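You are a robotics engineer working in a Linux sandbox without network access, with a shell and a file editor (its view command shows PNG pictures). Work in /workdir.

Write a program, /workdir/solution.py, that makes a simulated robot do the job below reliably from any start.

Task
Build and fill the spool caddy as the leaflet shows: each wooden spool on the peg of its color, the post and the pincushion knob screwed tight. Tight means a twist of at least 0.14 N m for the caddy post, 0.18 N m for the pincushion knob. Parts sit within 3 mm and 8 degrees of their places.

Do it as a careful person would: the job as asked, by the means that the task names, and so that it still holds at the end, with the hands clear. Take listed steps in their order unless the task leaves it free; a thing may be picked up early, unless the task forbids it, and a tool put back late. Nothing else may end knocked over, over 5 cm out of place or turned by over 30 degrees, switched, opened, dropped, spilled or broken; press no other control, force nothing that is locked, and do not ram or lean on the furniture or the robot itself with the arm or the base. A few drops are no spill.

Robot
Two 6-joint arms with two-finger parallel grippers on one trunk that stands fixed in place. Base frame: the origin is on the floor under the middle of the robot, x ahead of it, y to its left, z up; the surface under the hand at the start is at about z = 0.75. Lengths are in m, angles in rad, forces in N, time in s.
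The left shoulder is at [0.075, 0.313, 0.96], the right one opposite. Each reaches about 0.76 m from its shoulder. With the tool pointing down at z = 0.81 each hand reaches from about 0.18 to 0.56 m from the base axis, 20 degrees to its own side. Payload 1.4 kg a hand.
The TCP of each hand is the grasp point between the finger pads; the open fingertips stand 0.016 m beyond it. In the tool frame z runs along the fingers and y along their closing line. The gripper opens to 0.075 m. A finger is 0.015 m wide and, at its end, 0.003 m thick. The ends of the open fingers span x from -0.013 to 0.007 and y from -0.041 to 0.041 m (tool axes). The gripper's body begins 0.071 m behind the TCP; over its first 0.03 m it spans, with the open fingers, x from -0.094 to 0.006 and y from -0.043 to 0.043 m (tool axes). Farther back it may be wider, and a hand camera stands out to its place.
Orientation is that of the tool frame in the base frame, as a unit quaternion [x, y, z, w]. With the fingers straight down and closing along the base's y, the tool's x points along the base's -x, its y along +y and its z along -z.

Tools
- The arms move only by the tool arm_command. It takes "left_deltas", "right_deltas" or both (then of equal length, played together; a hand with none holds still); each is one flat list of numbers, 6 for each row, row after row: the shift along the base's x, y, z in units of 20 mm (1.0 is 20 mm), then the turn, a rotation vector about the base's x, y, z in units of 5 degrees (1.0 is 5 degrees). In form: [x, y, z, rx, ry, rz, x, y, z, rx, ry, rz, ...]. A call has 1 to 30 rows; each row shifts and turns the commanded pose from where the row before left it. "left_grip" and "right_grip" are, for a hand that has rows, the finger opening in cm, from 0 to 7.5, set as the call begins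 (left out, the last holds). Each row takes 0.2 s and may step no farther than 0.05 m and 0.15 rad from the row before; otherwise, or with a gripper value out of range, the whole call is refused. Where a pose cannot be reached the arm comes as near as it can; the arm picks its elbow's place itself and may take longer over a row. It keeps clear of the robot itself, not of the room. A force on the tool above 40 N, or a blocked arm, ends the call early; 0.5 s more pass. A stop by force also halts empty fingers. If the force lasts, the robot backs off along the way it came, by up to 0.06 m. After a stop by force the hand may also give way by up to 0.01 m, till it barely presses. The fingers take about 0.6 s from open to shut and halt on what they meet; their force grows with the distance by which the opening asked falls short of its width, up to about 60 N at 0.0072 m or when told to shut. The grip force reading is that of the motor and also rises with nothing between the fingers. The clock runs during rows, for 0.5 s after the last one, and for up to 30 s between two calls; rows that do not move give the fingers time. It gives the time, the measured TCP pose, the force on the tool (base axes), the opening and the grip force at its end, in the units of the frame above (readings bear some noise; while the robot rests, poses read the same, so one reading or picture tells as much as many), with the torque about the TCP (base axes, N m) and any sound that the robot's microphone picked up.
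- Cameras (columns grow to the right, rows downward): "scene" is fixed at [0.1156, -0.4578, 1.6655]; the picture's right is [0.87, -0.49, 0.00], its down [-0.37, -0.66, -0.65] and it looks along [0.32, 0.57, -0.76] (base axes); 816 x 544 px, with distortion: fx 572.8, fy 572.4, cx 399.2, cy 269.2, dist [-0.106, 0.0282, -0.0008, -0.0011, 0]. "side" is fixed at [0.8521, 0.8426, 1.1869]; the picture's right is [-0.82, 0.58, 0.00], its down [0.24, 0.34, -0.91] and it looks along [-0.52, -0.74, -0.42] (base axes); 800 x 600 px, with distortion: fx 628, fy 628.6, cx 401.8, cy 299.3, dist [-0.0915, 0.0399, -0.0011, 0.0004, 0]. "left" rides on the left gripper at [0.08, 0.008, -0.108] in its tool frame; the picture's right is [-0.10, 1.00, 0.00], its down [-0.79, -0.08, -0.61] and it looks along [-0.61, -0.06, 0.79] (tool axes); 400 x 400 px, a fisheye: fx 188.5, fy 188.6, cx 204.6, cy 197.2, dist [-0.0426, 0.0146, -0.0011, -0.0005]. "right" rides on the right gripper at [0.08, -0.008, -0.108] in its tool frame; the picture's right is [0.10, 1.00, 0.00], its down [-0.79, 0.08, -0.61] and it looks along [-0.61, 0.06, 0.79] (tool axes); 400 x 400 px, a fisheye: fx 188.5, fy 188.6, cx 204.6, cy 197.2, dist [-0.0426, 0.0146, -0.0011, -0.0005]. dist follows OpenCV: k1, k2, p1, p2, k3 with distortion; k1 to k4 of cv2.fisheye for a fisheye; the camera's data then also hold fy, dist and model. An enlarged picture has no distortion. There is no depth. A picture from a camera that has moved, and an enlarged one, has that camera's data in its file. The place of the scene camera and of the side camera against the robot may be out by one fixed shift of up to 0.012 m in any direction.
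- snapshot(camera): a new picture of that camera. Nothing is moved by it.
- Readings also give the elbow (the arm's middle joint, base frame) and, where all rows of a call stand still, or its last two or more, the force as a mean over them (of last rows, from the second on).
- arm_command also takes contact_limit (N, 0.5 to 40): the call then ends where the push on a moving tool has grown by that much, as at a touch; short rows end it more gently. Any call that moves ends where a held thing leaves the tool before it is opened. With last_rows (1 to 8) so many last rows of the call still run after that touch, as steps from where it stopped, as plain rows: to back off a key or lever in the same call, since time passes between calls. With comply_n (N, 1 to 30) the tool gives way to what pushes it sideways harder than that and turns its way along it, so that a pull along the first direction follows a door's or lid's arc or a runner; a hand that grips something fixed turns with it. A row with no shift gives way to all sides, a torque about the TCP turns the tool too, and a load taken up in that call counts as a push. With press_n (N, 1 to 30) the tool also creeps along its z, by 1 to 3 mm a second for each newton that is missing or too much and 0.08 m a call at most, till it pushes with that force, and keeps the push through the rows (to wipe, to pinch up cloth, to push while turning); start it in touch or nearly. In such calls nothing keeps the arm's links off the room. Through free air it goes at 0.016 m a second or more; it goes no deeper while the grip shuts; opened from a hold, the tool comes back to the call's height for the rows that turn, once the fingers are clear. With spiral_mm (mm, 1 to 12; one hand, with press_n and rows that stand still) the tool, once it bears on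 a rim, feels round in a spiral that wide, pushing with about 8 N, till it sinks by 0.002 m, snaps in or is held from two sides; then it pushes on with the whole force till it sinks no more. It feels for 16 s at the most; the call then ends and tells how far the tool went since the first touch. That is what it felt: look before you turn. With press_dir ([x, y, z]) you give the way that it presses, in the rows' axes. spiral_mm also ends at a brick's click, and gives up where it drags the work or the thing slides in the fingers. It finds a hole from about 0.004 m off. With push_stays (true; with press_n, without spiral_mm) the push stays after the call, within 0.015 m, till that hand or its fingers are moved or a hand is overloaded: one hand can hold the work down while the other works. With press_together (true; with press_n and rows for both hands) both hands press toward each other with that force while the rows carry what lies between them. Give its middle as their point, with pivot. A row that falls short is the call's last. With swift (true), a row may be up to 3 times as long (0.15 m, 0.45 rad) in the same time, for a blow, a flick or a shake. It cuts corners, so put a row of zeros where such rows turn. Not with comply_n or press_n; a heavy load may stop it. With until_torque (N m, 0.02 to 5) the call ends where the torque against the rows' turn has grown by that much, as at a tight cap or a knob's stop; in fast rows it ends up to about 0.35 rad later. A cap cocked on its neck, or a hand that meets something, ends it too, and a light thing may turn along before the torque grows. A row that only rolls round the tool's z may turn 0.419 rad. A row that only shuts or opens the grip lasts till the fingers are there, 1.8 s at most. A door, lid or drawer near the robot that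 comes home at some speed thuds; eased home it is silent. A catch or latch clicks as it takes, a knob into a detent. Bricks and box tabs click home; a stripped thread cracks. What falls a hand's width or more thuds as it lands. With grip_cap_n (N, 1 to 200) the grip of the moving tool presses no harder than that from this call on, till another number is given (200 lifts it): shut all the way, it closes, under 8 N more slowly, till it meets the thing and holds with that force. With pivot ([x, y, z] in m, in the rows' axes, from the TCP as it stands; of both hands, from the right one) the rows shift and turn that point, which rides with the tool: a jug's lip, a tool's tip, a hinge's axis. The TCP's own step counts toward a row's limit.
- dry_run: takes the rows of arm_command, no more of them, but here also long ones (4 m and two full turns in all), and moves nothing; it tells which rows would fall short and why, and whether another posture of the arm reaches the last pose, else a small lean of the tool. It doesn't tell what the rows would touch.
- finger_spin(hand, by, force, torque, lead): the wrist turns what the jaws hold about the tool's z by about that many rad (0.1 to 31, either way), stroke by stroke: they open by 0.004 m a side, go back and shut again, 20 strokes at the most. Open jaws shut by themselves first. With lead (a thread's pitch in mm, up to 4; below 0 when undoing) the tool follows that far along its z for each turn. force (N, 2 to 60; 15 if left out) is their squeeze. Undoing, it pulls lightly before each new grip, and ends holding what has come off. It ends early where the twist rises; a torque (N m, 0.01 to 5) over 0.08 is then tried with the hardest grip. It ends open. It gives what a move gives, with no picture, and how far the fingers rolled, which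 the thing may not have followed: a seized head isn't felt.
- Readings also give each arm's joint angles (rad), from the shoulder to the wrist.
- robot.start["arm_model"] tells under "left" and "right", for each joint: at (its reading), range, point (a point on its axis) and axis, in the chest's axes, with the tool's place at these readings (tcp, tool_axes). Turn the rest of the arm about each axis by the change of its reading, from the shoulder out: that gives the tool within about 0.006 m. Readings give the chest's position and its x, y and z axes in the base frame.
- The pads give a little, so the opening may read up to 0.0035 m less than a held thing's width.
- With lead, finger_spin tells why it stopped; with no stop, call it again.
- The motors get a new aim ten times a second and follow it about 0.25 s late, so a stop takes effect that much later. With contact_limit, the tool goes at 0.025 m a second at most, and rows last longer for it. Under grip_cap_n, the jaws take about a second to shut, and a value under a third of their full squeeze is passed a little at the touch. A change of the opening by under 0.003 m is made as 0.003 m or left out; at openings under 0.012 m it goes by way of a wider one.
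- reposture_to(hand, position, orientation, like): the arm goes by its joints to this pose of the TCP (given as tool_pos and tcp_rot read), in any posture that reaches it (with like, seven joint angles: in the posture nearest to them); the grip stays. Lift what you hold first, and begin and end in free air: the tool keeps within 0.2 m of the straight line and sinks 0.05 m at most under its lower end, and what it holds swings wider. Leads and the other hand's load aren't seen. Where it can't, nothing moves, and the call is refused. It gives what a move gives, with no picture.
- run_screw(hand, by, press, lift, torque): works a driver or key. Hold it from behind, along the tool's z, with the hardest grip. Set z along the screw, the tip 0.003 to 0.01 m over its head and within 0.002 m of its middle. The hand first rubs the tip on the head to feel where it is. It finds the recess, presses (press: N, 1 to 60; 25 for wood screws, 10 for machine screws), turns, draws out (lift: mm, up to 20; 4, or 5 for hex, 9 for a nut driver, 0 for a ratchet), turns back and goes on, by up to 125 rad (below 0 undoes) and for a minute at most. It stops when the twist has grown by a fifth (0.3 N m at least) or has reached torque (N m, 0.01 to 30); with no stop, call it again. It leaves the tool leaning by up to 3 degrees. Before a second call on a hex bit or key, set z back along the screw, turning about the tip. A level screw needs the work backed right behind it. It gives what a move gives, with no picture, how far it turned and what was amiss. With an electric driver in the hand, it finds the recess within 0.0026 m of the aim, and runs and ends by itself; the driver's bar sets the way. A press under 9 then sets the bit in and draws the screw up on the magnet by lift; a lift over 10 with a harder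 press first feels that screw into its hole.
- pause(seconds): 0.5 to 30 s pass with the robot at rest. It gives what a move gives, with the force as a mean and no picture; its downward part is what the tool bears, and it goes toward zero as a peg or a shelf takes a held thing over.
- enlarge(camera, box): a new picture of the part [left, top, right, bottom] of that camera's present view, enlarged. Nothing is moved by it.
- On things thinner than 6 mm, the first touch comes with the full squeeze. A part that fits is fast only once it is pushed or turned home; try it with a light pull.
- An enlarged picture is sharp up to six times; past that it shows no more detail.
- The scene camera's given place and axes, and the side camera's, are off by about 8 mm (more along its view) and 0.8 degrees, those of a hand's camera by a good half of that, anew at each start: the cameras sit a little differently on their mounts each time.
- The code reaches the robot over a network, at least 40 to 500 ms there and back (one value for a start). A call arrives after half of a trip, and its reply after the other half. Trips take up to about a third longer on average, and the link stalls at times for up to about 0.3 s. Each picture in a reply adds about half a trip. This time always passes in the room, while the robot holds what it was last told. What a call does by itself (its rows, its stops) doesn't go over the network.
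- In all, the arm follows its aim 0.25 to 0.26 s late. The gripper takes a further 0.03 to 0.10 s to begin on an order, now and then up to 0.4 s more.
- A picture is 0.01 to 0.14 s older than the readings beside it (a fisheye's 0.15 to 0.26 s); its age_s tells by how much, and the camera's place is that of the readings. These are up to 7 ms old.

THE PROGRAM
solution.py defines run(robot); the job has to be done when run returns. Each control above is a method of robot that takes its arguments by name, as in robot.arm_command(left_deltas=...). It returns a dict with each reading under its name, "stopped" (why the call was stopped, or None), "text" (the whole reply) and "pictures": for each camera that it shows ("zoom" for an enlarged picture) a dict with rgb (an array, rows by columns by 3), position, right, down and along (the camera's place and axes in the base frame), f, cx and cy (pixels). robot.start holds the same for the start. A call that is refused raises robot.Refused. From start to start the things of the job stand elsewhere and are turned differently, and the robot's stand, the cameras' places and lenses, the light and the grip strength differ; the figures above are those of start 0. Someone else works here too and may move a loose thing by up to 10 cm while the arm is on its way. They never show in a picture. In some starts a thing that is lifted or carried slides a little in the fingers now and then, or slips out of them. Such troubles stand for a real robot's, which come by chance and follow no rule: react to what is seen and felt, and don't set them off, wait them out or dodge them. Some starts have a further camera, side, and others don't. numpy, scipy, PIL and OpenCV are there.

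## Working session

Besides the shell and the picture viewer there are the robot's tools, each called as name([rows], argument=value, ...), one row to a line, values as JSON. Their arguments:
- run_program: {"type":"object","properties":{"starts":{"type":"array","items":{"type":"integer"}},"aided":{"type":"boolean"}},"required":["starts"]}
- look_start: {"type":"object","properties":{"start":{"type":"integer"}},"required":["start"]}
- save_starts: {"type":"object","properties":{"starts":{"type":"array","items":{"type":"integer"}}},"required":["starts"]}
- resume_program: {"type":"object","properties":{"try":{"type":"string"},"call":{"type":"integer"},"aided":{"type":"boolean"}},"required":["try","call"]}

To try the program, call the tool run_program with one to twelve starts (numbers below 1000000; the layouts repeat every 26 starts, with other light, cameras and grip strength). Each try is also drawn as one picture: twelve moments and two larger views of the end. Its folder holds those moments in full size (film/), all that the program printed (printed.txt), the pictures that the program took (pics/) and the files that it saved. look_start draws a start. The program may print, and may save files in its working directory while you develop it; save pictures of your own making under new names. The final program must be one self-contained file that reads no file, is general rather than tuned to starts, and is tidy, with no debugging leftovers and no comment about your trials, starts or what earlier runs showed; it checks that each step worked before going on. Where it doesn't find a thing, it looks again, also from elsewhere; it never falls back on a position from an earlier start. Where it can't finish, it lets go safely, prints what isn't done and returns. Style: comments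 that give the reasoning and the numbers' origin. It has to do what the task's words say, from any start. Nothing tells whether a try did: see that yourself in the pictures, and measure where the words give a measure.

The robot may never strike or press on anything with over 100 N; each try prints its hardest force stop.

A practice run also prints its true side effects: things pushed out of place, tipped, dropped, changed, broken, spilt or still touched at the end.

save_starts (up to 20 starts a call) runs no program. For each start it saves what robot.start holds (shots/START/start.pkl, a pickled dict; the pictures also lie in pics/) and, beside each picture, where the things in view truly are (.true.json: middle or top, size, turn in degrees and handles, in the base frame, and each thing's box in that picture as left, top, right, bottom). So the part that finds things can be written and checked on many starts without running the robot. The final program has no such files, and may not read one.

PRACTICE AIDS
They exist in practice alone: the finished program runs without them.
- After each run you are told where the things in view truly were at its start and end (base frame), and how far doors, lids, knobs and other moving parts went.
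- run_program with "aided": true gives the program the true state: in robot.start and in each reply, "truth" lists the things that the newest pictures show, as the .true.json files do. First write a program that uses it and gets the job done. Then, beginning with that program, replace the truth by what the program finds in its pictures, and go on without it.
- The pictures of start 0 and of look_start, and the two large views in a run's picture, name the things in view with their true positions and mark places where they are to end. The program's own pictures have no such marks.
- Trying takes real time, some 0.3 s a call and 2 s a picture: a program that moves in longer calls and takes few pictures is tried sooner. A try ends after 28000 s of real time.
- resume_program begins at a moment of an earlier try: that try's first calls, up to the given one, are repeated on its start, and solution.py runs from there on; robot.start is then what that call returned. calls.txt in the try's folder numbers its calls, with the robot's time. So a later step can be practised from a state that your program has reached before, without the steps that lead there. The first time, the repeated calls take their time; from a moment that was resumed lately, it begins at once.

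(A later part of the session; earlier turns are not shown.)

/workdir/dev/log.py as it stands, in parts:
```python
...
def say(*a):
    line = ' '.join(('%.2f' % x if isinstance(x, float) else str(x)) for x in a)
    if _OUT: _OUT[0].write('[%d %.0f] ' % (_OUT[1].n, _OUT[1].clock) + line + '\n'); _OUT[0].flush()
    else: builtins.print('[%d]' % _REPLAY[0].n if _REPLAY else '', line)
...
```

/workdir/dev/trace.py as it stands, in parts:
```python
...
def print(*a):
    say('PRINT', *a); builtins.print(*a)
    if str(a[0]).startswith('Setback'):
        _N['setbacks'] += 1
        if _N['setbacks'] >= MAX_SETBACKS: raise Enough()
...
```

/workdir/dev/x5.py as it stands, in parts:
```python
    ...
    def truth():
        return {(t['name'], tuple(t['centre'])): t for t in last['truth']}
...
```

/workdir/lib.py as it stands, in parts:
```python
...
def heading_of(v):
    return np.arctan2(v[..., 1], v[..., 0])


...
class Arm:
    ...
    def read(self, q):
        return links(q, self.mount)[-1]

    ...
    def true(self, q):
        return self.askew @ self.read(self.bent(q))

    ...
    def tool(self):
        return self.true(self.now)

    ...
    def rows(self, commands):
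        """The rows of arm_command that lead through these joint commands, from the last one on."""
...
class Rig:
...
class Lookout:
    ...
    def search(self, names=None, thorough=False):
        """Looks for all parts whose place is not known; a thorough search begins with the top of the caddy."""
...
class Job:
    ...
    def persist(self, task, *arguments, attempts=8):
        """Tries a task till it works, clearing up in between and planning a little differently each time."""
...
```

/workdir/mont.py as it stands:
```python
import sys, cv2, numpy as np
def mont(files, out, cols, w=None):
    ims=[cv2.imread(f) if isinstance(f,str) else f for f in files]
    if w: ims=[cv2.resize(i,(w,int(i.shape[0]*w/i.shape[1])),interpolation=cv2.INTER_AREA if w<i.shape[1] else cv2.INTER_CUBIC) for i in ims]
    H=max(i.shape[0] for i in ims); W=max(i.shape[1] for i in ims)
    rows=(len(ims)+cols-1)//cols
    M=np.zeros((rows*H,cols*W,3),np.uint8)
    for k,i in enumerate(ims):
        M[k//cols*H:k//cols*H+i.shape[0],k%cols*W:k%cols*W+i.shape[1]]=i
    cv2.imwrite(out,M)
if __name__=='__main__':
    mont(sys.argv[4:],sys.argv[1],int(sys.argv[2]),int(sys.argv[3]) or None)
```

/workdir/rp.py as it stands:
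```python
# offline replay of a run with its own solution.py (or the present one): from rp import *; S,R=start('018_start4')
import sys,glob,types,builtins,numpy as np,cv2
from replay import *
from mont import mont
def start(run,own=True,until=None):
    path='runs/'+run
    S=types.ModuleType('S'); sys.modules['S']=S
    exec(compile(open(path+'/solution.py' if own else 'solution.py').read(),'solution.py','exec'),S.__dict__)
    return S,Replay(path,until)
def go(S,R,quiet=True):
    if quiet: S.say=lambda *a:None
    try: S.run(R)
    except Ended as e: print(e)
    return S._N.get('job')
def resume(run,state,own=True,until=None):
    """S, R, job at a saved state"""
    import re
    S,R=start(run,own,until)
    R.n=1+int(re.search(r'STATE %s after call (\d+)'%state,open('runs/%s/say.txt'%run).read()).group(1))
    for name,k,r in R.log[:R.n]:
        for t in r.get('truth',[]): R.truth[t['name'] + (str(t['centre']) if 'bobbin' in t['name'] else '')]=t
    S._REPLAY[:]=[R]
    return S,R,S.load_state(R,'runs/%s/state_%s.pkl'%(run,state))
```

```bash
cd /workdir && cat src/40_arm.py src/50_rig.py
```

```text
# ---------------------------------------------------------------------------------------------
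# The arms. Lengths are those of robot.start["arm_model"]. Joints are counted alike for both
# arms: yaw, three pitches, wrist yaw and roll, all zero with the upper arm upright and the
# forearm and fingers pointing ahead.
# ---------------------------------------------------------------------------------------------

SHOULDER_OUT, UPPER_ARM, FOREARM, WRIST_LINK = 0.02, 0.264, (0.245, 0.06), 0.0741
WRIST_TO_TOOL = shift(x=0.1662, z=-0.044) @ turn(1, np.pi / 2)
# The arm's ranges less a margin. The elbow stays 18 degrees short of straight: near full
# stretch the robot's own solver hunts, and the hand wanders by centimetres.
JOINT_LOW = np.array([-1.9, -1.45, -1.02, -1.47, -1.35, -1.98])
JOINT_HIGH = np.array([1.9, 1.98, 1.35, 1.47, 1.35, 1.98])
# Friction and play make a joint stop short, by an amount that repeats only if it always arrives
# slowly and from the same side. So exact moves begin at this offset from their goal: about 13 mm
# above it, with the sideways shifts of shoulder and wrist cancelling.
LEAD_IN = np.array([0.012, -0.028, -0.012, 0.032, -0.03, 0.024])
# Commands less readings at rest (rad): a joint droops by DROOP for each N m of load, and friction stops it
# short by FRICTION, and by DRAG more for each N m. Eased along, it goes in jerks of JERK.
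DROOP, FRICTION = np.array([0, 0.3, 0.95, 1, 9, 0]) * 1e-3, np.array([6.5, 8.4, 5, 10.3, 11.4, 11.5]) * 1e-3
DRAG, JERK = np.array([0, 1.46, 2, 7.8, 11, 0]) * 1e-3, np.array([3, 5, 6, 13, 7, 10]) * 1e-3

# The motors act as springs (N m/rad); with these figures the force read is the force asked, to 2 N.
STIFFNESS = np.array([80.0, 80.0, 80.0, 10.0, 10.0, 10.0])
# How far the links usually give for each N m, and half the play of each gear (rad).
USUAL_SAG, PLAY = np.array([0, 0.75, 1.4, 5.5, 7.0, 0]) * 1e-3, np.array([3.0, 1.3, 0.4, 0.7, 1.9, 1.0]) * 1e-3
PAD = shift(z=0.010)        # the middle of what the pads bear on, in the tool frame
WIDEST, REACH = 0.075, 0.79        # of the fingers, and of the fingertips from the shoulder


def finger_balls(opening):
    """The fingers as balls (x, y, z, radius) in the tool frame that follow their outline, in clusters of eight."""
    z, across, outer = grid([16, 12, 7, 2, -4, -12, -21, -32, -44, -57, -69], np.linspace(0, 1, 4), [0, 1])
    flare = np.interp(z, [-57, -20.9, 12.15, 16], [-93, -34.7, -8.9, 3])
    thickness = np.interp(z, [-57, -40.9, -12.4, 14.1, 16], [24, 19.4, 7.8, 3, 2])
    fingers = both_fingers(np.c_[6 + across * (flare - 6), outer * thickness, z] * MM, opening)
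    return np.c_[np.vstack(fingers), np.tile(np.clip(0.06 * (2 - z), 0, 4), 2) * MM]


def hand_balls(opening):
    """The whole hand. Its body is as the task gives it; the camera is a 20 mm cube on a stalk, to one side or the other."""
    z, around = grid([-95, -135], np.arange(8) * np.pi / 4)
    body = np.c_[-44 + 28 * np.cos(around), 28 * np.sin(around), z, 24 + 0 * z]
    y, corner = grid([-12, 0, 12], np.arange(4) * np.pi / 2 - 7 * DEG)
    camera = np.c_[82.4 + 7 * np.cos(corner), y, -111.2 + 7 * np.sin(corner), 6.5 + 0 * y]
    stalk = np.linspace((68, 0, -124, 10), (30, 0, -136, 10), 4)
    return np.r_[finger_balls(opening), np.r_[body, camera, stalk] * MM]


# The forearm's outer half and the wrist, each in its joint's frame, as pictures show them. The wrist's
# yaw motor stands out by 95 mm, on the side away from the camera.
FOREARM_BALLS = np.r_[np.linspace((120, 0, 60, 36), (220, 0, 60, 36), 6), [(245, -12, 60, 42), (245, 12, 60, 42)]] * MM
WRIST_BALLS = np.array([(37, 0, 0, 42), (74, 0, 0, 45), (74, 0, 50, 34), (40, 0, 65, 30),
                        (59, 0, 76, 21), (89, 0, 76, 21), (74, -15, 76, 21), (74, 15, 76, 21)]) * MM


def links(q, mount):
    """Frames of the six joints, then the tool's pose."""
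    q = np.moveaxis(q, -1, 0)
    steps = (turn(2, q[0]), shift(x=SHOULDER_OUT) @ turn(1, q[1]), shift(z=UPPER_ARM) @ turn(1, q[2]),
             shift(x=FOREARM[0], z=FOREARM[1]) @ turn(1, q[3]), shift(x=WRIST_LINK) @ turn(2, q[4]),
             turn(0, q[5]), WRIST_TO_TOOL)
    frames = [pose(position=mount)]
    for step in steps:
        frames.append(frames[-1] @ step)
    return frames[1:]


def joints_for(T, mount):
    """Joints that put the tool at T with the elbow up; a straight elbow where T is out of reach."""
    wrist = T @ inverse(WRIST_TO_TOOL)
    x, y, z = np.moveaxis(wrist[..., :3, 3] - mount, -1, 0)
    yaw = np.arctan2(y, x)
    wrist = turn(2, -yaw) @ wrist
    side, pitch = np.arcsin(np.clip(wrist[..., 1, 0], -1, 1)), np.arctan2(-wrist[..., 2, 0], wrist[..., 0, 0])
    wrist = turn(2, -side) @ turn(1, -pitch) @ wrist
    x, z = np.hypot(x, y) - SHOULDER_OUT - WRIST_LINK * np.cos(pitch), z + WRIST_LINK * np.sin(pitch)
    span, forearm = np.hypot(x, z), np.hypot(*FOREARM)
    shoulder = np.arctan2(x, z) - np.arccos(np.clip((span ** 2 + UPPER_ARM ** 2 - forearm ** 2) / (2 * span * UPPER_ARM), -1, 1))
    both = np.arctan2(FOREARM[1], FOREARM[0]) - np.arctan2(z - UPPER_ARM * np.cos(shoulder), x - UPPER_ARM * np.sin(shoulder))
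    return np.stack([yaw, shoulder, both - shoulder, wrap(pitch - both), side,
                     np.arctan2(wrist[..., 2, 1], wrist[..., 1, 1])], -1)


def gravity_load(q):
    """Torque of the arm's weight on each joint (N m), from rough masses; only its trend matters."""
    frames = links(q, np.zeros(3))
    places = [frame[..., :3, 3] for frame in frames]
    lumps = [(1.47, (places[1] + places[2]) / 2), (0.98, (places[2] + places[3]) / 2), (0.47, (places[3] + places[4]) / 2),
             (0.4, places[4]), (0.7, carry(frames[6], np.array([[-0.03, 0, -0.09]]))[..., 0, :])]
    load = np.zeros(np.shape(q))
    for joint, axis in ((1, 1), (2, 1), (3, 1), (4, 2), (5, 0)):
        moment = sum(mass * np.cross(place - places[joint], -9.81 * UP) for mass, place in lumps[joint - 1:])
        load[..., joint] = (moment * frames[joint][..., :3, axis]).sum(-1)
    return load


def lead(q, way):
    """How far a command has to be ahead of the joints q to move them this way (1 or -1), or to leave them at ease (0)."""
    load = gravity_load(q)
    return way * (FRICTION + DRAG * np.abs(load)) - DROOP * load


def camera_pose(picture):
    axes = np.array([picture['right'], picture['down'], picture['along']], float).T
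    return pose(Rotation.from_matrix(axes).as_matrix(), picture['position'])


class Arm:
    """One arm: what its motors read, how its links truly stand, and what it was last told.

    A joint truly stands at reading + offset + sag * load - PLAY * way, where way, from -1 to 1, tells
    which flank of the gear bears. The whole arm stands a little askew. Calibration finds these figures.
    """

    def __init__(self, name, start):
        self.name, self.side = name, 1 if name == 'left' else -1
        self.mount = np.array([0.06, 0.3 * self.side, 0.96])
        self.offset, self.sag, self.askew = np.zeros(6), USUAL_SAG, np.eye(4)
        self.way = np.ones(6)
        self.bias, self.stiction = np.zeros(6), np.zeros(6)     # what jogs have shown the lead to lack, both ways alike and opposed
        self.note(start)
        self.told, self.goal = self.read(self.q), self.q
        self.camera_read = inverse(self.told) @ camera_pose(start['pictures'][name])
        self.camera = self.camera_read      # its true place on the hand, once that is measured
        self.grip = self.opening
        # At home the hand is drawn back and high, out of the other's way, and its camera overlooks the table.
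        home = pose(position=self.mount) @ turn(2, 0.45 * self.side) @ shift(0.24, 0, 0.08)
        self.home = joints_for(home @ tool_facing(-0.9 * self.side, 28 * DEG), self.mount)

    def note(self, reply):
        rotation = Rotation.from_quat(reply[self.name + '_tcp_rot']).as_matrix()
        self.q = joints_for(pose(rotation, reply[self.name + '_tool_pos']), self.mount)
        self.opening, self.force, self.moment = (np.array(reply[self.name + key]) for key in ('_opening', '_force', '_moment'))

    def read(self, q):
        return links(q, self.mount)[-1]

    def bent(self, q):
        return q + self.offset + self.sag * gravity_load(q)

    def true(self, q):
        return self.askew @ self.read(self.bent(q))

    @property
    def now(self):
        """The reading with the play taken out: what goals are given in."""
        return self.q - PLAY * self.way

    @property
    def tool(self):
        return self.true(self.now)

    @property
    def holding(self):
        """Whether something keeps the fingers from where they were told to go."""
        return self.opening > self.grip + 0.0025

    def posture(self, T):
        """How the joints truly stand with the tool at T."""
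        return joints_for(inverse(self.askew) @ T, self.mount)

    def solve(self, T):
        q = self.posture(T) - self.offset
        return q - self.sag * gravity_load(q)

    def margin(self, q):
        """How far (rad) the tightest joint is inside its range."""
        return np.minimum(q - JOINT_LOW, JOINT_HIGH - q).min(-1)

    def within(self, q):
        """The joints q, brought into range. As the elbow is bent, shoulder and wrist go along to keep the hand's height."""
        return np.clip(q + np.maximum(JOINT_LOW[2] - q[..., 2:3], 0) * [0, -0.5, 1, -0.5, 0, 0], JOINT_LOW, JOINT_HIGH)

    def motion(self, q, point):
        """How a point that rides with the tool shifts and turns for each joint (6 joints x 6)."""
        rider = inverse(self.true(q)) @ pose(position=point)
        return between(self.true(q) @ rider, self.true(q + 1e-4 * np.eye(6)) @ rider) / 1e-4

    def slant(self, point):
        """The way that a riding point takes when the shoulder alone lifts it, for each metre of height."""
        way = self.motion(self.now, point)[1, :3]
        return way / way[2]

    def share(self, point, step, exact):
        """Changes of the joints that come nearest to this step of a riding point, each part as exact as given."""
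        effect = self.motion(self.now, point).T / exact[:, None]
        return np.linalg.solve(effect.T @ effect + np.eye(6) / 0.04 ** 2, effect.T @ (step / exact))

    def pushing(self, q, point, force):
        """The joints q, overdrawn so that the springs push with this force at a riding point."""
        return q + self.motion(q, point)[:, :3] @ force / STIFFNESS

    def hulls(self):
        """Convex pieces that hold the arm as it stands, fingers first."""
        frames = self.askew @ np.array(links(self.bent(self.now), self.mount))
        root = np.array([(7, 27, -59), (7, 20, -71), (7, 0, -71), (-96, 0, -71), (-96, 0, -57), (-96, 20, -57)]) * MM
        pieces = [carry(frames[6], finger) for finger in both_fingers(np.r_[FINGER, root], self.opening)]
        around = np.arange(16) * np.pi / 4
        body = np.c_[-0.044 + 0.052 * np.cos(around), 0.052 * np.sin(around), np.repeat([-0.071, -0.19], 8)]
        camera = np.r_[ball(self.camera[:3, 3], 0.025), ball(-0.11 * UP, 0.015)]
        wrist = np.vstack([ball(lump[:3], 1.25 * lump[3]) for lump in WRIST_BALLS])
        joints = [ball(frame[:3, 3], 0.065) for frame in frames[[0, 2, 3, 4]]]
        pieces += [np.r_[a, b] for a, b in zip(joints, joints[1:])]
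        return pieces + [carry(frames[3], wrist), carry(frames[6], body), carry(frames[6], camera)]

    def line(self, T, speed=0.08, start=None):
        """Goals, one a row (0.2 s), that take the tool straight to T."""
        begin = self.true(self.goal) if start is None else start
        step = between(begin, T)
        count = int(max(length(step[:3]) / speed, length(step[3:]) / (5 * speed)) / 0.2) + 1
        return self.solve(nudged(begin, np.arange(1, count + 1)[:, None] / count * step))

    def sweep(self, q, start=None):
        """Goals that take the joints evenly to q, at the pace that a row allows."""
        begin = self.goal if start is None else start
        tools = self.read(np.linspace(begin, q, 21))
        steps = between(tools[:-1], tools[1:])
        count = int(20 * max(length(steps[:, :3]).max() / 0.036, length(steps[:, 3:]).max() / 0.115)) + 1
        return np.linspace(begin, q, count + 1)[1:]

    def paced(self, goals):
        """These goals, with more in between where the elbow would swing fast near its stretch: that sets the arm rocking."""
        path = np.vstack([self.goal, goals])
        pace = 0.03 + 0.25 * np.maximum(np.minimum(path[:-1, 2], path[1:, 2]) - JOINT_LOW[2], 0)
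        counts = (np.abs(np.diff(path[:, 2])) / pace).astype(int) + 1
        return np.vstack([np.linspace(a, b, count + 1)[1:] for a, b, count in zip(path, path[1:], counts)])

    def led(self, goals):
        """Joint commands for these goals: each joint is led by its friction and play."""
        path = np.vstack([self.goal, goals])
        commands, self.way = [], np.where(self.way < 0, -1.0, 1.0)
        for i, q in enumerate(goals):
            # A joint is turned round only for a motion that is worth it.
            ahead = path[i + 1:i + 6] - path[i]
            back = ((q - path[i]) * self.way < 0) & ((ahead * self.way).min(0) < -0.001)
            self.way = np.where(back, -self.way, self.way)
            commands.append(q + self.way * PLAY + lead(q, self.way))
        self.goal = goals[-1]
        return commands

    def rows(self, commands):
        """The rows of arm_command that lead through these joint commands, from the last one on."""
        rows = []
        for T in self.read(np.array(commands)):
            step = between(self.told, T)
            count = int(max(length(step[:3]) / 0.049, length(step[3:]) / 0.147)) + 1
            # The robot rounds each row to four places; unless that is allowed for, its command drifts off ours.
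            rows += [np.round(step / count, 4)] * count
            self.told = nudged(self.told, count * rows[-1])
        return np.array(rows) / np.repeat([0.02, 5 * DEG], 3)

    def trim(self, miss, rates):
        """The change of up to three joints that takes most off a miss; rates tell what each joint does to it."""
        best = miss @ miss, np.zeros(6)
        for joints in combinations_with_replacement((0, 2, 3, 4, 5), 3):
            free = np.isin(np.arange(6), joints)
            change = -np.linalg.pinv(rates.T * free) @ miss
            change = free * np.sign(change) * np.maximum(np.abs(change), 0.7 * JERK)
            # Jerks scatter the outcome, and so does the play of a joint that is turned round. The rates hold
            # only for small changes: on an arm of 0.6 m an arc leaves its tangent by 0.3 m times the angle squared.
            scatter = free * (0.3 * JERK + 0.5 * PLAY * (change * self.way < 0)) * length(rates)
            left = np.r_[miss + change @ rates, scatter, 0.3 * change ** 2]
            best = min(best, (left @ left, change), key=lambda option: option[0])
        return best[1]



# ---------------------------------------------------------------------------------------------
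# The robot as a whole: moving and taking pictures.
# ---------------------------------------------------------------------------------------------

def raw_pixels(lens, slopes):
    """Where rays with these slopes (x/z, y/z) fall in a camera's own, distorted picture."""
    r = np.maximum(length(slopes), 1e-9)[:, None]
    k = lens.get('dist', np.zeros(2))
    angle = np.arctan(r) if lens.get('model') == 'fisheye' else np.minimum(r, 1.2)
    return slopes / r * angle * (1 + k[0] * angle ** 2 + k[1] * angle ** 4) * lens['f'] + [lens['cx'], lens['cy']]


class Rig:
    def __init__(self, robot):
        self.robot, self.clock = robot, robot.start['clock']
        self.arms = [Arm(name, robot.start) for name in ('left', 'right')]
        self.lenses = robot.start['pictures']
        self.fixed = {name: camera_pose(lens) for name, lens in self.lenses.items() if name in ('scene', 'side')}
        self.cameras = [name for name in ('scene', 'left', 'right', 'side') if name in self.lenses]

    def call(self, tool, **arguments):
        try:
            reply = getattr(self.robot, tool)(**arguments)
        except self.robot.Refused as refusal:
            raise Trouble(f'{tool} was refused: {refusal}') from refusal
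        self.clock = reply['clock']
        for arm in self.arms:
            arm.note(reply)
        return reply

    def send(self, arm, commands, grip=None):
        rows = arm.rows(commands)
        if grip is not None:
            arm.grip = float(np.clip(grip, 0, WIDEST))
        for part in np.array_split(rows, (len(rows) + 29) // 30):
            order = {arm.name + '_deltas': part.ravel().tolist()}
            if grip is not None:
                order[arm.name + '_grip'], grip = 100 * arm.grip, None
            reply = self.call('arm_command', **order)
            if reply['stopped'] or 'out of reach' in reply['text']:
                self.regain(arm)
                if reply['stopped'] or np.abs(rows).max() > 0.05:       # an arm that was only to stay put is still in its place
                    raise Trouble(f"the {arm.name} arm was stopped: {reply['stopped'] or 'it cannot go on that way'}")

    def move(self, arm, goals=None, grip=None, settle=2):
        """Runs the arm through these goals and rests for settle rows; grip is the opening (m) from the start on."""
        commands = arm.led(arm.paced([arm.goal] if goals is None else goals))
        self.send(arm, commands + commands[-1:] * settle, grip)

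    def jog(self, arm, change, rows=1, free=False):
        """Moves only the joints that are to change. All are left at ease, so that friction holds them.

        Friction and load differ with arm and posture, so a jog through free air corrects the lead for the next.
        """
        way = np.sign(change)
        goal = arm.q + change + (way - arm.way) * np.abs(way) * PLAY
        pushes = np.linspace(goal - change, goal, rows + 1)[1:] + lead(goal, way) + arm.bias + way * arm.stiction
        self.fumble(arm, [*pushes, pushes[-1], pushes[-1], goal + lead(goal, 0) + arm.bias])
        if free:
            short = np.clip(goal - arm.q, -0.012, 0.012) * np.abs(way)
            arm.bias = np.clip(arm.bias + 0.22 * short, -0.012, 0.012)
            arm.stiction = np.clip(arm.stiction + 0.13 * short * way, -0.004, 0.006)

    def wiggle(self, arm, point, force):
        """Presses straight down at a riding point, while a side push of a third of that goes once round.

        A bore that friction holds on its peg's chamfer, or jams lower down, slides home under this.
        """
        around = heading_of(arm.mount - point) + np.arange(8) // 2 * np.pi / 2
        pushes = force * np.r_[[-UP], 0.37 * np.c_[np.cos(around), np.sin(around), 0 * around] - UP, [-UP, -UP]]
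        sinking = lead(arm.q, np.array([0, 1, 1, 0.5, 0, 0]))
        self.fumble(arm, [arm.pushing(arm.q, point, push) + sinking for push in pushes])
        self.jog(arm, np.zeros(6))

    def fumble(self, arm, commands):
        """Sends commands that move the joints so little that only the readings tell how the gears then bear."""
        before = arm.q
        self.send(arm, commands)
        arm.way = np.clip(arm.way + (arm.q - before) / PLAY, -1, 1)
        arm.goal = arm.now

    def tell(self, arm, T):
        """Gives the command T outright, for later rows to count from. False if the robot will not take it."""
        with suppress(Trouble):
            self.call('reposture_to', hand=arm.name, position=T[:3, 3].tolist(), orientation=Rotation.from_matrix(T[:3, :3]).as_quat().tolist())
            arm.told = T
            return True
        return False

    def regain(self, arm):
        """The last command is in doubt after a stop; so give a known one, within the joints' ranges."""
        if not any(self.tell(arm, shift(z=lift) @ arm.read(arm.within(arm.q))) for lift in (0.005, 0.03)):
            arm.told = arm.read(arm.q)
        arm.goal = arm.now

    def arrive(self, arm, q, before=(), grip=None):
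        """Goes through the goals in before and comes to rest at q, by the lead-in. A stretched arm takes 2 s to calm down."""
        via = q + LEAD_IN
        goals = [*before, *arm.sweep(via, before[-1] if len(before) else None), via, *np.linspace(via, q, 4)[1:]]
        self.move(arm, goals, grip, settle=10 if q[2] < JOINT_LOW[2] + 0.15 else 2)

    def cameras_from(self, arm):
        """All cameras, this arm's first."""
        return sorted(self.cameras, key=lambda name: name != arm.name)

    def camera(self, name):
        return self.fixed[name] if name in self.fixed else next(arm.tool @ arm.camera for arm in self.arms if arm.name == name)

    def enlarge(self, name, T, points):
        """An enlarged picture that holds these points, from the camera now at T."""
        local = carry(inverse(T), points)
        slopes = np.clip(local[:, :2] / np.maximum(local[:, 2:], 0.02), -1.3, 1.3)
        (x0, y0), (x1, y1) = slopes.min(0), slopes.max(0)
        corners = raw_pixels(self.lenses[name], np.array([(x0, y0), (x0, y1), (x1, y0), (x1, y1)]))
        size = np.array(self.lenses[name]['rgb'].shape[1::-1])
        low = np.clip([corners[:2, 0].max(), corners[::2, 1].max()], 0, size)
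        high = np.clip([corners[2:, 0].min(), corners[1::2, 1].min()], 0, size)
        half = np.maximum(high - low, size / 5.5) / 2       # past six times a picture only gets blurred
        middle = np.clip((low + high) / 2, half, size - half)
        box = [int(round(edge)) for edge in np.r_[middle - half, middle + half]]
        return self.robot.enlarge(camera=name, box=box)['pictures']['zoom']

    def look(self, name, points):
        """An enlarged view of these points."""
        picture = self.enlarge(name, self.camera(name), points)
        for arm in self.arms:
            if arm.name == name:
                # The picture's pose is a finer and later reading of the joints than the last reply.
                arm.q = joints_for(camera_pose(picture) @ inverse(arm.camera_read), arm.mount)
        return self.masked(name, picture, points.mean(0))

    def masked(self, name, picture, point):
        """A view from the camera as it now stands, with the arms masked where they are in front of point."""
        view = View(picture, self.camera(name))
        for arm in self.arms:
            for piece in arm.hulls()[:2] if arm.name == name else arm.hulls():
                depths = (piece - view.eye) @ view.T[:3, 2]
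                if arm.name == name:
                    view.cover(piece, 3)
                elif depths.min() > 0.02 and length(piece - view.eye).min() < length(point - view.eye):
                    view.cover(piece, int(2 * MM * view.scale(point)) + 1)
        return view
```

```bash
cd /workdir && cat > t92.py <<'EOF'
import glob,re,numpy as np
np.set_printoptions(precision=1,suppress=True)
for d in sorted(glob.glob('runs/03[467]_start*')):
    L=open(d+'/say.txt').read().split('\n'); rows={'3.00':[], '2.00':[]}; mx=0; arm=None
    for l in L:
        m=re.search(r'stroke (\d+) (\S+) caddy (\S+) off \[(.*?)\] drift \[(.*?)\]',l)
        if m:
            off=np.array(m.group(4).split(),float); dr=np.array(m.group(5).split(),float); mx=max(mx,np.linalg.norm(dr))
            if m.group(2) in rows and float(m.group(3))<20: rows[m.group(2)].append(np.r_[off,dr,float(m.group(3)),float(m.group(1))])
    s=d[5:]+' max %3.0f'%mx
    for k,v in rows.items():
        v=np.array(v)
        if len(v): s+=' | %s n %d sw %.0f off %s drift %s yaw %.1f'%(k,len(v),v[0,5],v[:,:2].mean(0),v[-1,2:4],v[:,4].mean())
    print(re.sub(' +',' ',s))
EOF
python3 t92.py
```

```text
034_start111 max 10 | 3.00 n 10 sw 110 off [-2.1 0.3] drift [-3.8 1.6] yaw 1.0 | 2.00 n 20 sw 110 off [-2.7 0.6] drift [-1.1 5.1] yaw 1.1
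034_start116 max 7 | 3.00 n 10 sw 110 off [-0.8 -0.1] drift [-2.1 -2. ] yaw 0.8 | 2.00 n 20 sw 110 off [-1. 0.4] drift [-1.4 3.2] yaw 1.0
034_start16 max 5 | 3.00 n 10 sw 110 off [-1.2 -0.4] drift [-2.2 0.6] yaw 1.4 | 2.00 n 20 sw 110 off [-1. -0.2] drift [-0.6 4. ] yaw 0.7
034_start17 max 15 | 3.00 n 10 sw 110 off [-1.8 0.5] drift [-2.4 -0.1] yaw 0.9 | 2.00 n 20 sw 110 off [-3.9 0.8] drift [-3. 5.8] yaw 1.2
034_start18 max 4 | 3.00 n 10 sw 110 off [0.4 0.5] drift [0.6 3.2] yaw 1.6 | 2.00 n 20 sw 110 off [-0.7 0.6] drift [-0.6 2.1] yaw 1.0
034_start19 max 5 | 3.00 n 10 sw 110 off [-0.5 -0.5] drift [-2.8 0.6] yaw 1.2 | 2.00 n 19 sw 110 off [-0.3 -0.1] drift [-2. 0.5] yaw 0.0
034_start20 max 16 | 3.00 n 10 sw 110 off [-3.2 1. ] drift [-4.2 2. ] yaw 0.9 | 2.00 n 20 sw 110 off [-3.8 1.2] drift [-9.6 10.3] yaw 1.7
034_start21 max 6 | 3.00 n 10 sw 110 off [-0.6 0.7] drift [-0.8 -0.6] yaw 0.6 | 2.00 n 20 sw 110 off [-0.4 0.9] drift [-2.3 3.1] yaw 0.8
034_start22 max 15 | 3.00 n 10 sw 110 off [-0.2 -0.6] drift [0.1 1.3] yaw 1.4 | 2.00 n 19 sw 110 off [-1.7 -0.3] drift [-8.7 -2.8] yaw 0.6
034_start23 max 39 | 3.00 n 9 sw 110 off [-1.1 0.3] drift [-1.2 -3.2] yaw -1.7 | 2.00 n 19 sw 110 off [-1.2 -2. ] drift [ 8. -38.] yaw 0.7
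034_start24 max 34 | 3.00 n 9 sw 110 off [-3.4 2.5] drift [-5.7 1. ] yaw -2.1 | 2.00 n 19 sw 110 off [-3. 0.] drift [-21.9 -22.6] yaw -0.2
034_start25 max 8 | 3.00 n 10 sw 110 off [-1.9 0.4] drift [-3. 1.7] yaw 1.3 | 2.00 n 20 sw 110 off [-2. 0.9] drift [-1.7 3.5] yaw 1.0
036_start132 max 35 | 3.00 n 10 sw 110 off [-1.6 1.2] drift [-2.2 4.3] yaw 1.3 | 2.00 n 19 sw 110 off [-3.9 -0.2] drift [-28.1 -20.2] yaw 0.6
036_start133 max 11 | 3.00 n 10 sw 110 off [-1.2 0.3] drift [ 0.7 -0.1] yaw 0.6 | 2.00 n 20 sw 110 off [-0.4 0.6] drift [1.3 0.5] yaw 0.7
036_start137 max 7 | 3.00 n 10 sw 110 off [-2.5 0.9] drift [-4.2 -1.1] yaw 0.4 | 2.00 n 20 sw 110 off [-2.4 1.3] drift [-5.7 3.5] yaw 0.9
036_start142 max 6 | 3.00 n 10 sw 110 off [-1.3 -0.1] drift [-3. -1.6] yaw 0.7 | 2.00 n 19 sw 110 off [-1. 0.3] drift [-3.9 1.9] yaw 0.0
036_start146 max 9 | 3.00 n 10 sw 110 off [-2. 1.] drift [-4.6 3.2] yaw 1.5 | 2.00 n 20 sw 110 off [-1.8 1.2] drift [-0.8 4.7] yaw 1.1
036_start148 max 8 | 3.00 n 10 sw 110 off [-1.7 0.6] drift [-2.6 4.7] yaw 1.6 | 2.00 n 20 sw 110 off [-1.8 0.7] drift [-1.1 4.9] yaw 1.1
036_start150 max 4 | 3.00 n 10 sw 110 off [-1. 0.5] drift [-2.8 -0.1] yaw 0.8 | 2.00 n 20 sw 110 off [-0.4 0.5] drift [0.2 4.3] yaw 0.7
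036_start151 max 8 | 3.00 n 10 sw 110 off [-2. -0.3] drift [-4.7 -3.5] yaw 0.8 | 2.00 n 20 sw 110 off [-2.4 -0. ] drift [-4.5 4.2] yaw 1.1
036_start152 max 6 | 3.00 n 10 sw 110 off [-1.4 -0.2] drift [-4.8 -0.3] yaw 0.6 | 2.00 n 20 sw 110 off [-1.7 0.3] drift [2.5 4.6] yaw 0.8
036_start153 max 25 | 3.00 n 9 sw 110 off [-2.3 0.6] drift [-3.2 -1.7] yaw -2.7 | 2.00 n 19 sw 110 off [-2.4 0.5] drift [-18.5 -14.9] yaw -1.8
036_start154 max 17 | 3.00 n 9 sw 110 off [-0.6 -0.4] drift [-2.3 -3. ] yaw -2.6 | 2.00 n 19 sw 110 off [-1.3 -0.4] drift [-10.7 -7.9] yaw -0.2
036_start155 max 5 | 3.00 n 10 sw 110 off [-1.8 -0.3] drift [-1.7 4.1] yaw 1.6 | 2.00 n 20 sw 110 off [-1.7 -0. ] drift [0.4 2.3] yaw 0.9
037_start137 max 9 | 3.00 n 10 sw 110 off [-2.7 1. ] drift [-4.8 7.5] yaw 1.4 | 2.00 n 20 sw 110 off [-3.1 1.2] drift [-3.1 8.9] yaw 1.3
037_start156 max 7 | 3.00 n 10 sw 110 off [-1.8 -0.1] drift [-3.3 0.6] yaw 2.3 | 2.00 n 20 sw 110 off [-1.3 0.5] drift [-2.3 0.3] yaw 0.8
037_start157 max 7 | 3.00 n 10 sw 110 off [-0.1 -0. ] drift [-2. 4.7] yaw 1.2 | 2.00 n 20 sw 110 off [0.2 0.2] drift [3.6 4.8] yaw 1.0
037_start160 max 82 | 3.00 n 10 sw 110 off [-2.1 0.7] drift [-1.9 -3.9] yaw 1.2 | 2.00 n 20 sw 110 off [-4.6 -1.4] drift [-78.8 -21.1] yaw 2.5
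037_start161 max 66 | 3.00 n 10 sw 110 off [-3. 0.4] drift [-2.4 4.5] yaw 1.1 | 2.00 n 20 sw 110 off [-5.5 -0.9] drift [-65. -13.7] yaw 2.3
037_start162 max 6 | 3.00 n 10 sw 110 off [-0.1 -0.2] drift [-3.3 -0.3] yaw 1.0 | 2.00 n 20 sw 110 off [-0.2 0.6] drift [0.4 5.7] yaw 0.9
037_start164 max 11 | 3.00 n 10 sw 110 off [-1.1 0.4] drift [-1.7 0.9] yaw 0.8 | 2.00 n 20 sw 110 off [-2.9 0.5] drift [-1.5 8.7] yaw 1.0
037_start165 max 7 | 3.00 n 10 sw 110 off [-0.3 0.1] drift [-1.2 -0.1] yaw 0.9 | 2.00 n 19 sw 110 off [-1.4 0.5] drift [-5.1 -1.3] yaw -0.1
037_start167 max 13 | 3.00 n 10 sw 110 off [-1.2 1. ] drift [1.4 3.4] yaw 1.3 | 2.00 n 19 sw 110 off [-2.4 2.8] drift [-8.2 -3.1] yaw -1.2
037_start169 max 5 | 3.00 n 10 sw 110 off [-0.2 -0.6] drift [-2.7 2.5] yaw 1.5 | 2.00 n 20 sw 110 off [-0.6 0.2] drift [-1.7 1.7] yaw 1.0
037_start170 max 18 | 3.00 n 9 sw 110 off [-2.9 -0.6] drift [-1.6 3.9] yaw -1.9 | 2.00 n 19 sw 110 off [-1.4 0.4] drift [ 2.9 -3.9] yaw -1.6
037_start175 max 6 | 3.00 n 10 sw 110 off [-1.2 -0.4] drift [-4. 0.8] yaw 1.6 | 2.00 n 19 sw 110 off [-0.7 -0.4] drift [-2.1 1.1] yaw 0.1
```

```bash
cd /workdir && cat > t93.py <<'EOF'
from rp import *
run,state,until=sys.argv[1],sys.argv[2],int(sys.argv[3])
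S,R,job=resume(run,state,until=until); job.surveyed=True
np.set_printoptions(precision=1,suppress=True,linewidth=200)
S.say=lambda *a:None
om=S.Rig.move; on=[False]
def mv(s,arm,goals=None,grip=None,settle=2):
    om(s,arm,goals,grip,settle)
    if on[0]:
        a=job.anchor
        print('   ',R.n,'goal',((arm.true(arm.goal)@S.PAD)[:3,3]-a*[1,1,0])*1e3,'pad',((arm.tool@S.PAD)[:3,3]-a*[1,1,0])*1e3,'head %.0f'%(S.heading_of(arm.tool[:3,2])/S.DEG),'F',arm.force,'open %.1f'%(arm.opening*1e3),'q',np.round(arm.q*100))
S.Rig.move=mv
os_=S.Job.stroke; k=[0]
def st(s,grasp,angle,press=0.0):
    k[0]+=1; on[0]=k[0] in (1,2,8,9,10)
    r=os_(s,grasp,angle,press)
    if on[0]: print(grasp.arm.name,'base',(s.world.base.T[:2,3]-s.anchor[:2])*1e3,'true',(np.array(R.truth['caddy base']['centre'])-s.anchor*[1,1,0])*1e3,R.truth['caddy base']['tilt'],'knob',(np.array(R.truth['pincushion knob']['centre'])-s.anchor*[1,1,0])*1e3)
    on[0]=False; return r
S.Job.stroke=st
try:
    for part in job.world.parts:
        if not part.done: job.persist(job.install,part)
except Ended as e: print(e)
EOF
OMP_NUM_THREADS=1 python3 t93.py 037_start160 8 545 | sed 's/  */ /g; s/\[ /[/g; s/ \]/]/g'
```

```text
 482 goal [-4.1 1.2 891.4] pad [-3.7 1.2 892.] head 30 F [-1.2 2.6 2.8] open 44.4 q [-72. 86. -58. 96. 72. -108.]
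 483 goal [-0. 0. 891.4] pad [-3.2 -2.1 891.4] head -80 F [-5.7 -0.4 -5.] open 44.4 q [-41. 73. -33. 65. -65. 86.]
 484 goal [-0. 0. 891.4] pad [3.1 -1.6 896.3] head -79 F [-2.7 0.1 -3.7] open 63.5 q [-40. 73. -34. 64. -65. 87.]
 485 goal [-3.2 -2.1 891.4] pad [-2.6 -2.6 892.6] head 29 F [-9.2 10.3 -1.9] open 63.5 q [-73. 87. -60. 97. 72. -107.]
left base [-5.7 -3.] true [-3.2 -7.7 775.] 0 knob [-3.2 -7.7 896.]
 487 goal [-3.2 -2.1 891.4] pad [-2.7 -3. 892.8] head 30 F [-9. 10.9 0.5] open 44.7 q [-73. 88. -62. 98. 72. -108.]
 488 goal [-0. 0. 891.4] pad [-4.5 -6.4 892.7] head -81 F [-6.4 -0.5 -5.] open 44.7 q [-41. 73. -32. 64. -66. 86.]
 489 goal [-0. 0. 891.4] pad [2.4 -1.2 897.3] head -80 F [-3. -0.4 -3.6] open 63.8 q [-40. 73. -33. 64. -67. 87.]
 490 goal [-4.5 -6.4 891.4] pad [-4.3 -6.9 891.2] head 29 F [-8.1 11.4 -2.4] open 63.8 q [-73. 89. -62. 98. 72. -108.]
left base [-7.6 -7.1] true [-5.2 -12.7 775.] 0 knob [-5.2 -12.7 896.]
 522 goal [-21.7 -19.9 891.4] pad [-23.6 -18.3 891.2] head 31 F [4. -3.7 -0.8] open 64.1 q [-78. 88. -63. 104. 73. -115.]
 523 goal [-21.7 -19.9 891.4] pad [-22.8 -20.9 892.] head 30 F [1.9 -1.6 -1.] open 44.1 q [-78. 88. -62. 103. 73. -115.]
 524 goal [-14.4 -13.1 891.4] pad [-21.8 -17.6 891.7] head -81 F [-6.9 0.3 -6.2] open 44.1 q [-45. 69. -25. 60. -64. 81.]
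 525 goal [-14.4 -13.1 891.4] pad [-15.9 -15.4 895.6] head -80 F [-1. -0.6 -2.8] open 64.1 q [-44. 69. -26. 59. -65. 81.]
 526 goal [-21.8 -17.6 891.4] pad [-20.9 -17.4 892.3] head 30 F [-7.6 11.4 -1.3] open 64.1 q [-77. 87. -61. 101. 73. -113.]
left base [-26.7 -19.8] true [-25.2 -24.7 775.] 0 knob [-25.2 -24.7 894.]
 528 goal [-26.7 -19.8 891.4] pad [-26.3 -19.7 892.4] head 30 F [8.5 -9.3 0.9] open 64.1 q [-78. 87. -61. 103. 74. -116.]
 529 goal [-26.7 -19.8 891.4] pad [-26.1 -20.7 892.7] head 29 F [10. -10.4 0.8] open 44.1 q [-79. 86. -59. 101. 74. -116.]
 530 goal [-18.7 -13.9 891.4] pad [-26.2 -18.1 892.2] head -82 F [-7.4 -0.3 -5.] open 44.1 q [-45. 67. -22. 58. -65. 81.]
 531 goal [-18.7 -13.9 891.4] pad [-19.5 -16.8 898.3] head -80 F [0.2 -1.2 -1.9] open 64.4 q [-44. 67. -24. 58. -65. 81.]
 532 goal [-26.2 -18.1 891.4] pad [-25.5 -17.7 891.6] head 30 F [-7.6 12.2 -2.3] open 64.1 q [-78. 86. -58. 101. 73. -114.]
left base [-30.5 -20.2] true [-29.2 -24.7 775.] 0 knob [-29.2 -24.7 894.]
 534 goal [-30.5 -20.2 891.4] pad [-32.2 -18.8 891.4] head 30 F [4.1 -3.6 -0.8] open 64.1 q [-79. 86. -58. 103. 74. -117.]
 535 goal [-30.5 -20.2 891.4] pad [-31.1 -21. 891.9] head 30 F [1.6 0.1 -0.2] open 44.4 q [-79. 85. -58. 102. 74. -117.]
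 536 goal [-22.2 -14.7 891.4] pad [-29.7 -18.3 892.] head -82 F [-6.6 -0.4 -4.9] open 44.4 q [-46. 66. -20. 57. -64. 81.]
 537 goal [-22.2 -14.7 891.4] pad [-24. -15.4 895.] head -81 F [-2.4 -0.7 -3.3] open 64.4 q [-45. 66. -21. 57. -65. 81.]
 538 goal [-29.8 -18.2 891.4] pad [-28.9 -19. 892.5] head 30 F [-7.3 11.1 -1.8] open 64.4 q [-79. 85. -57. 101. 74. -115.]
left base [-35.2 -20.6] true [-33.2 -25.7 775.] 0 knob [-33.2 -25.7 893.]
end of log at 545
```

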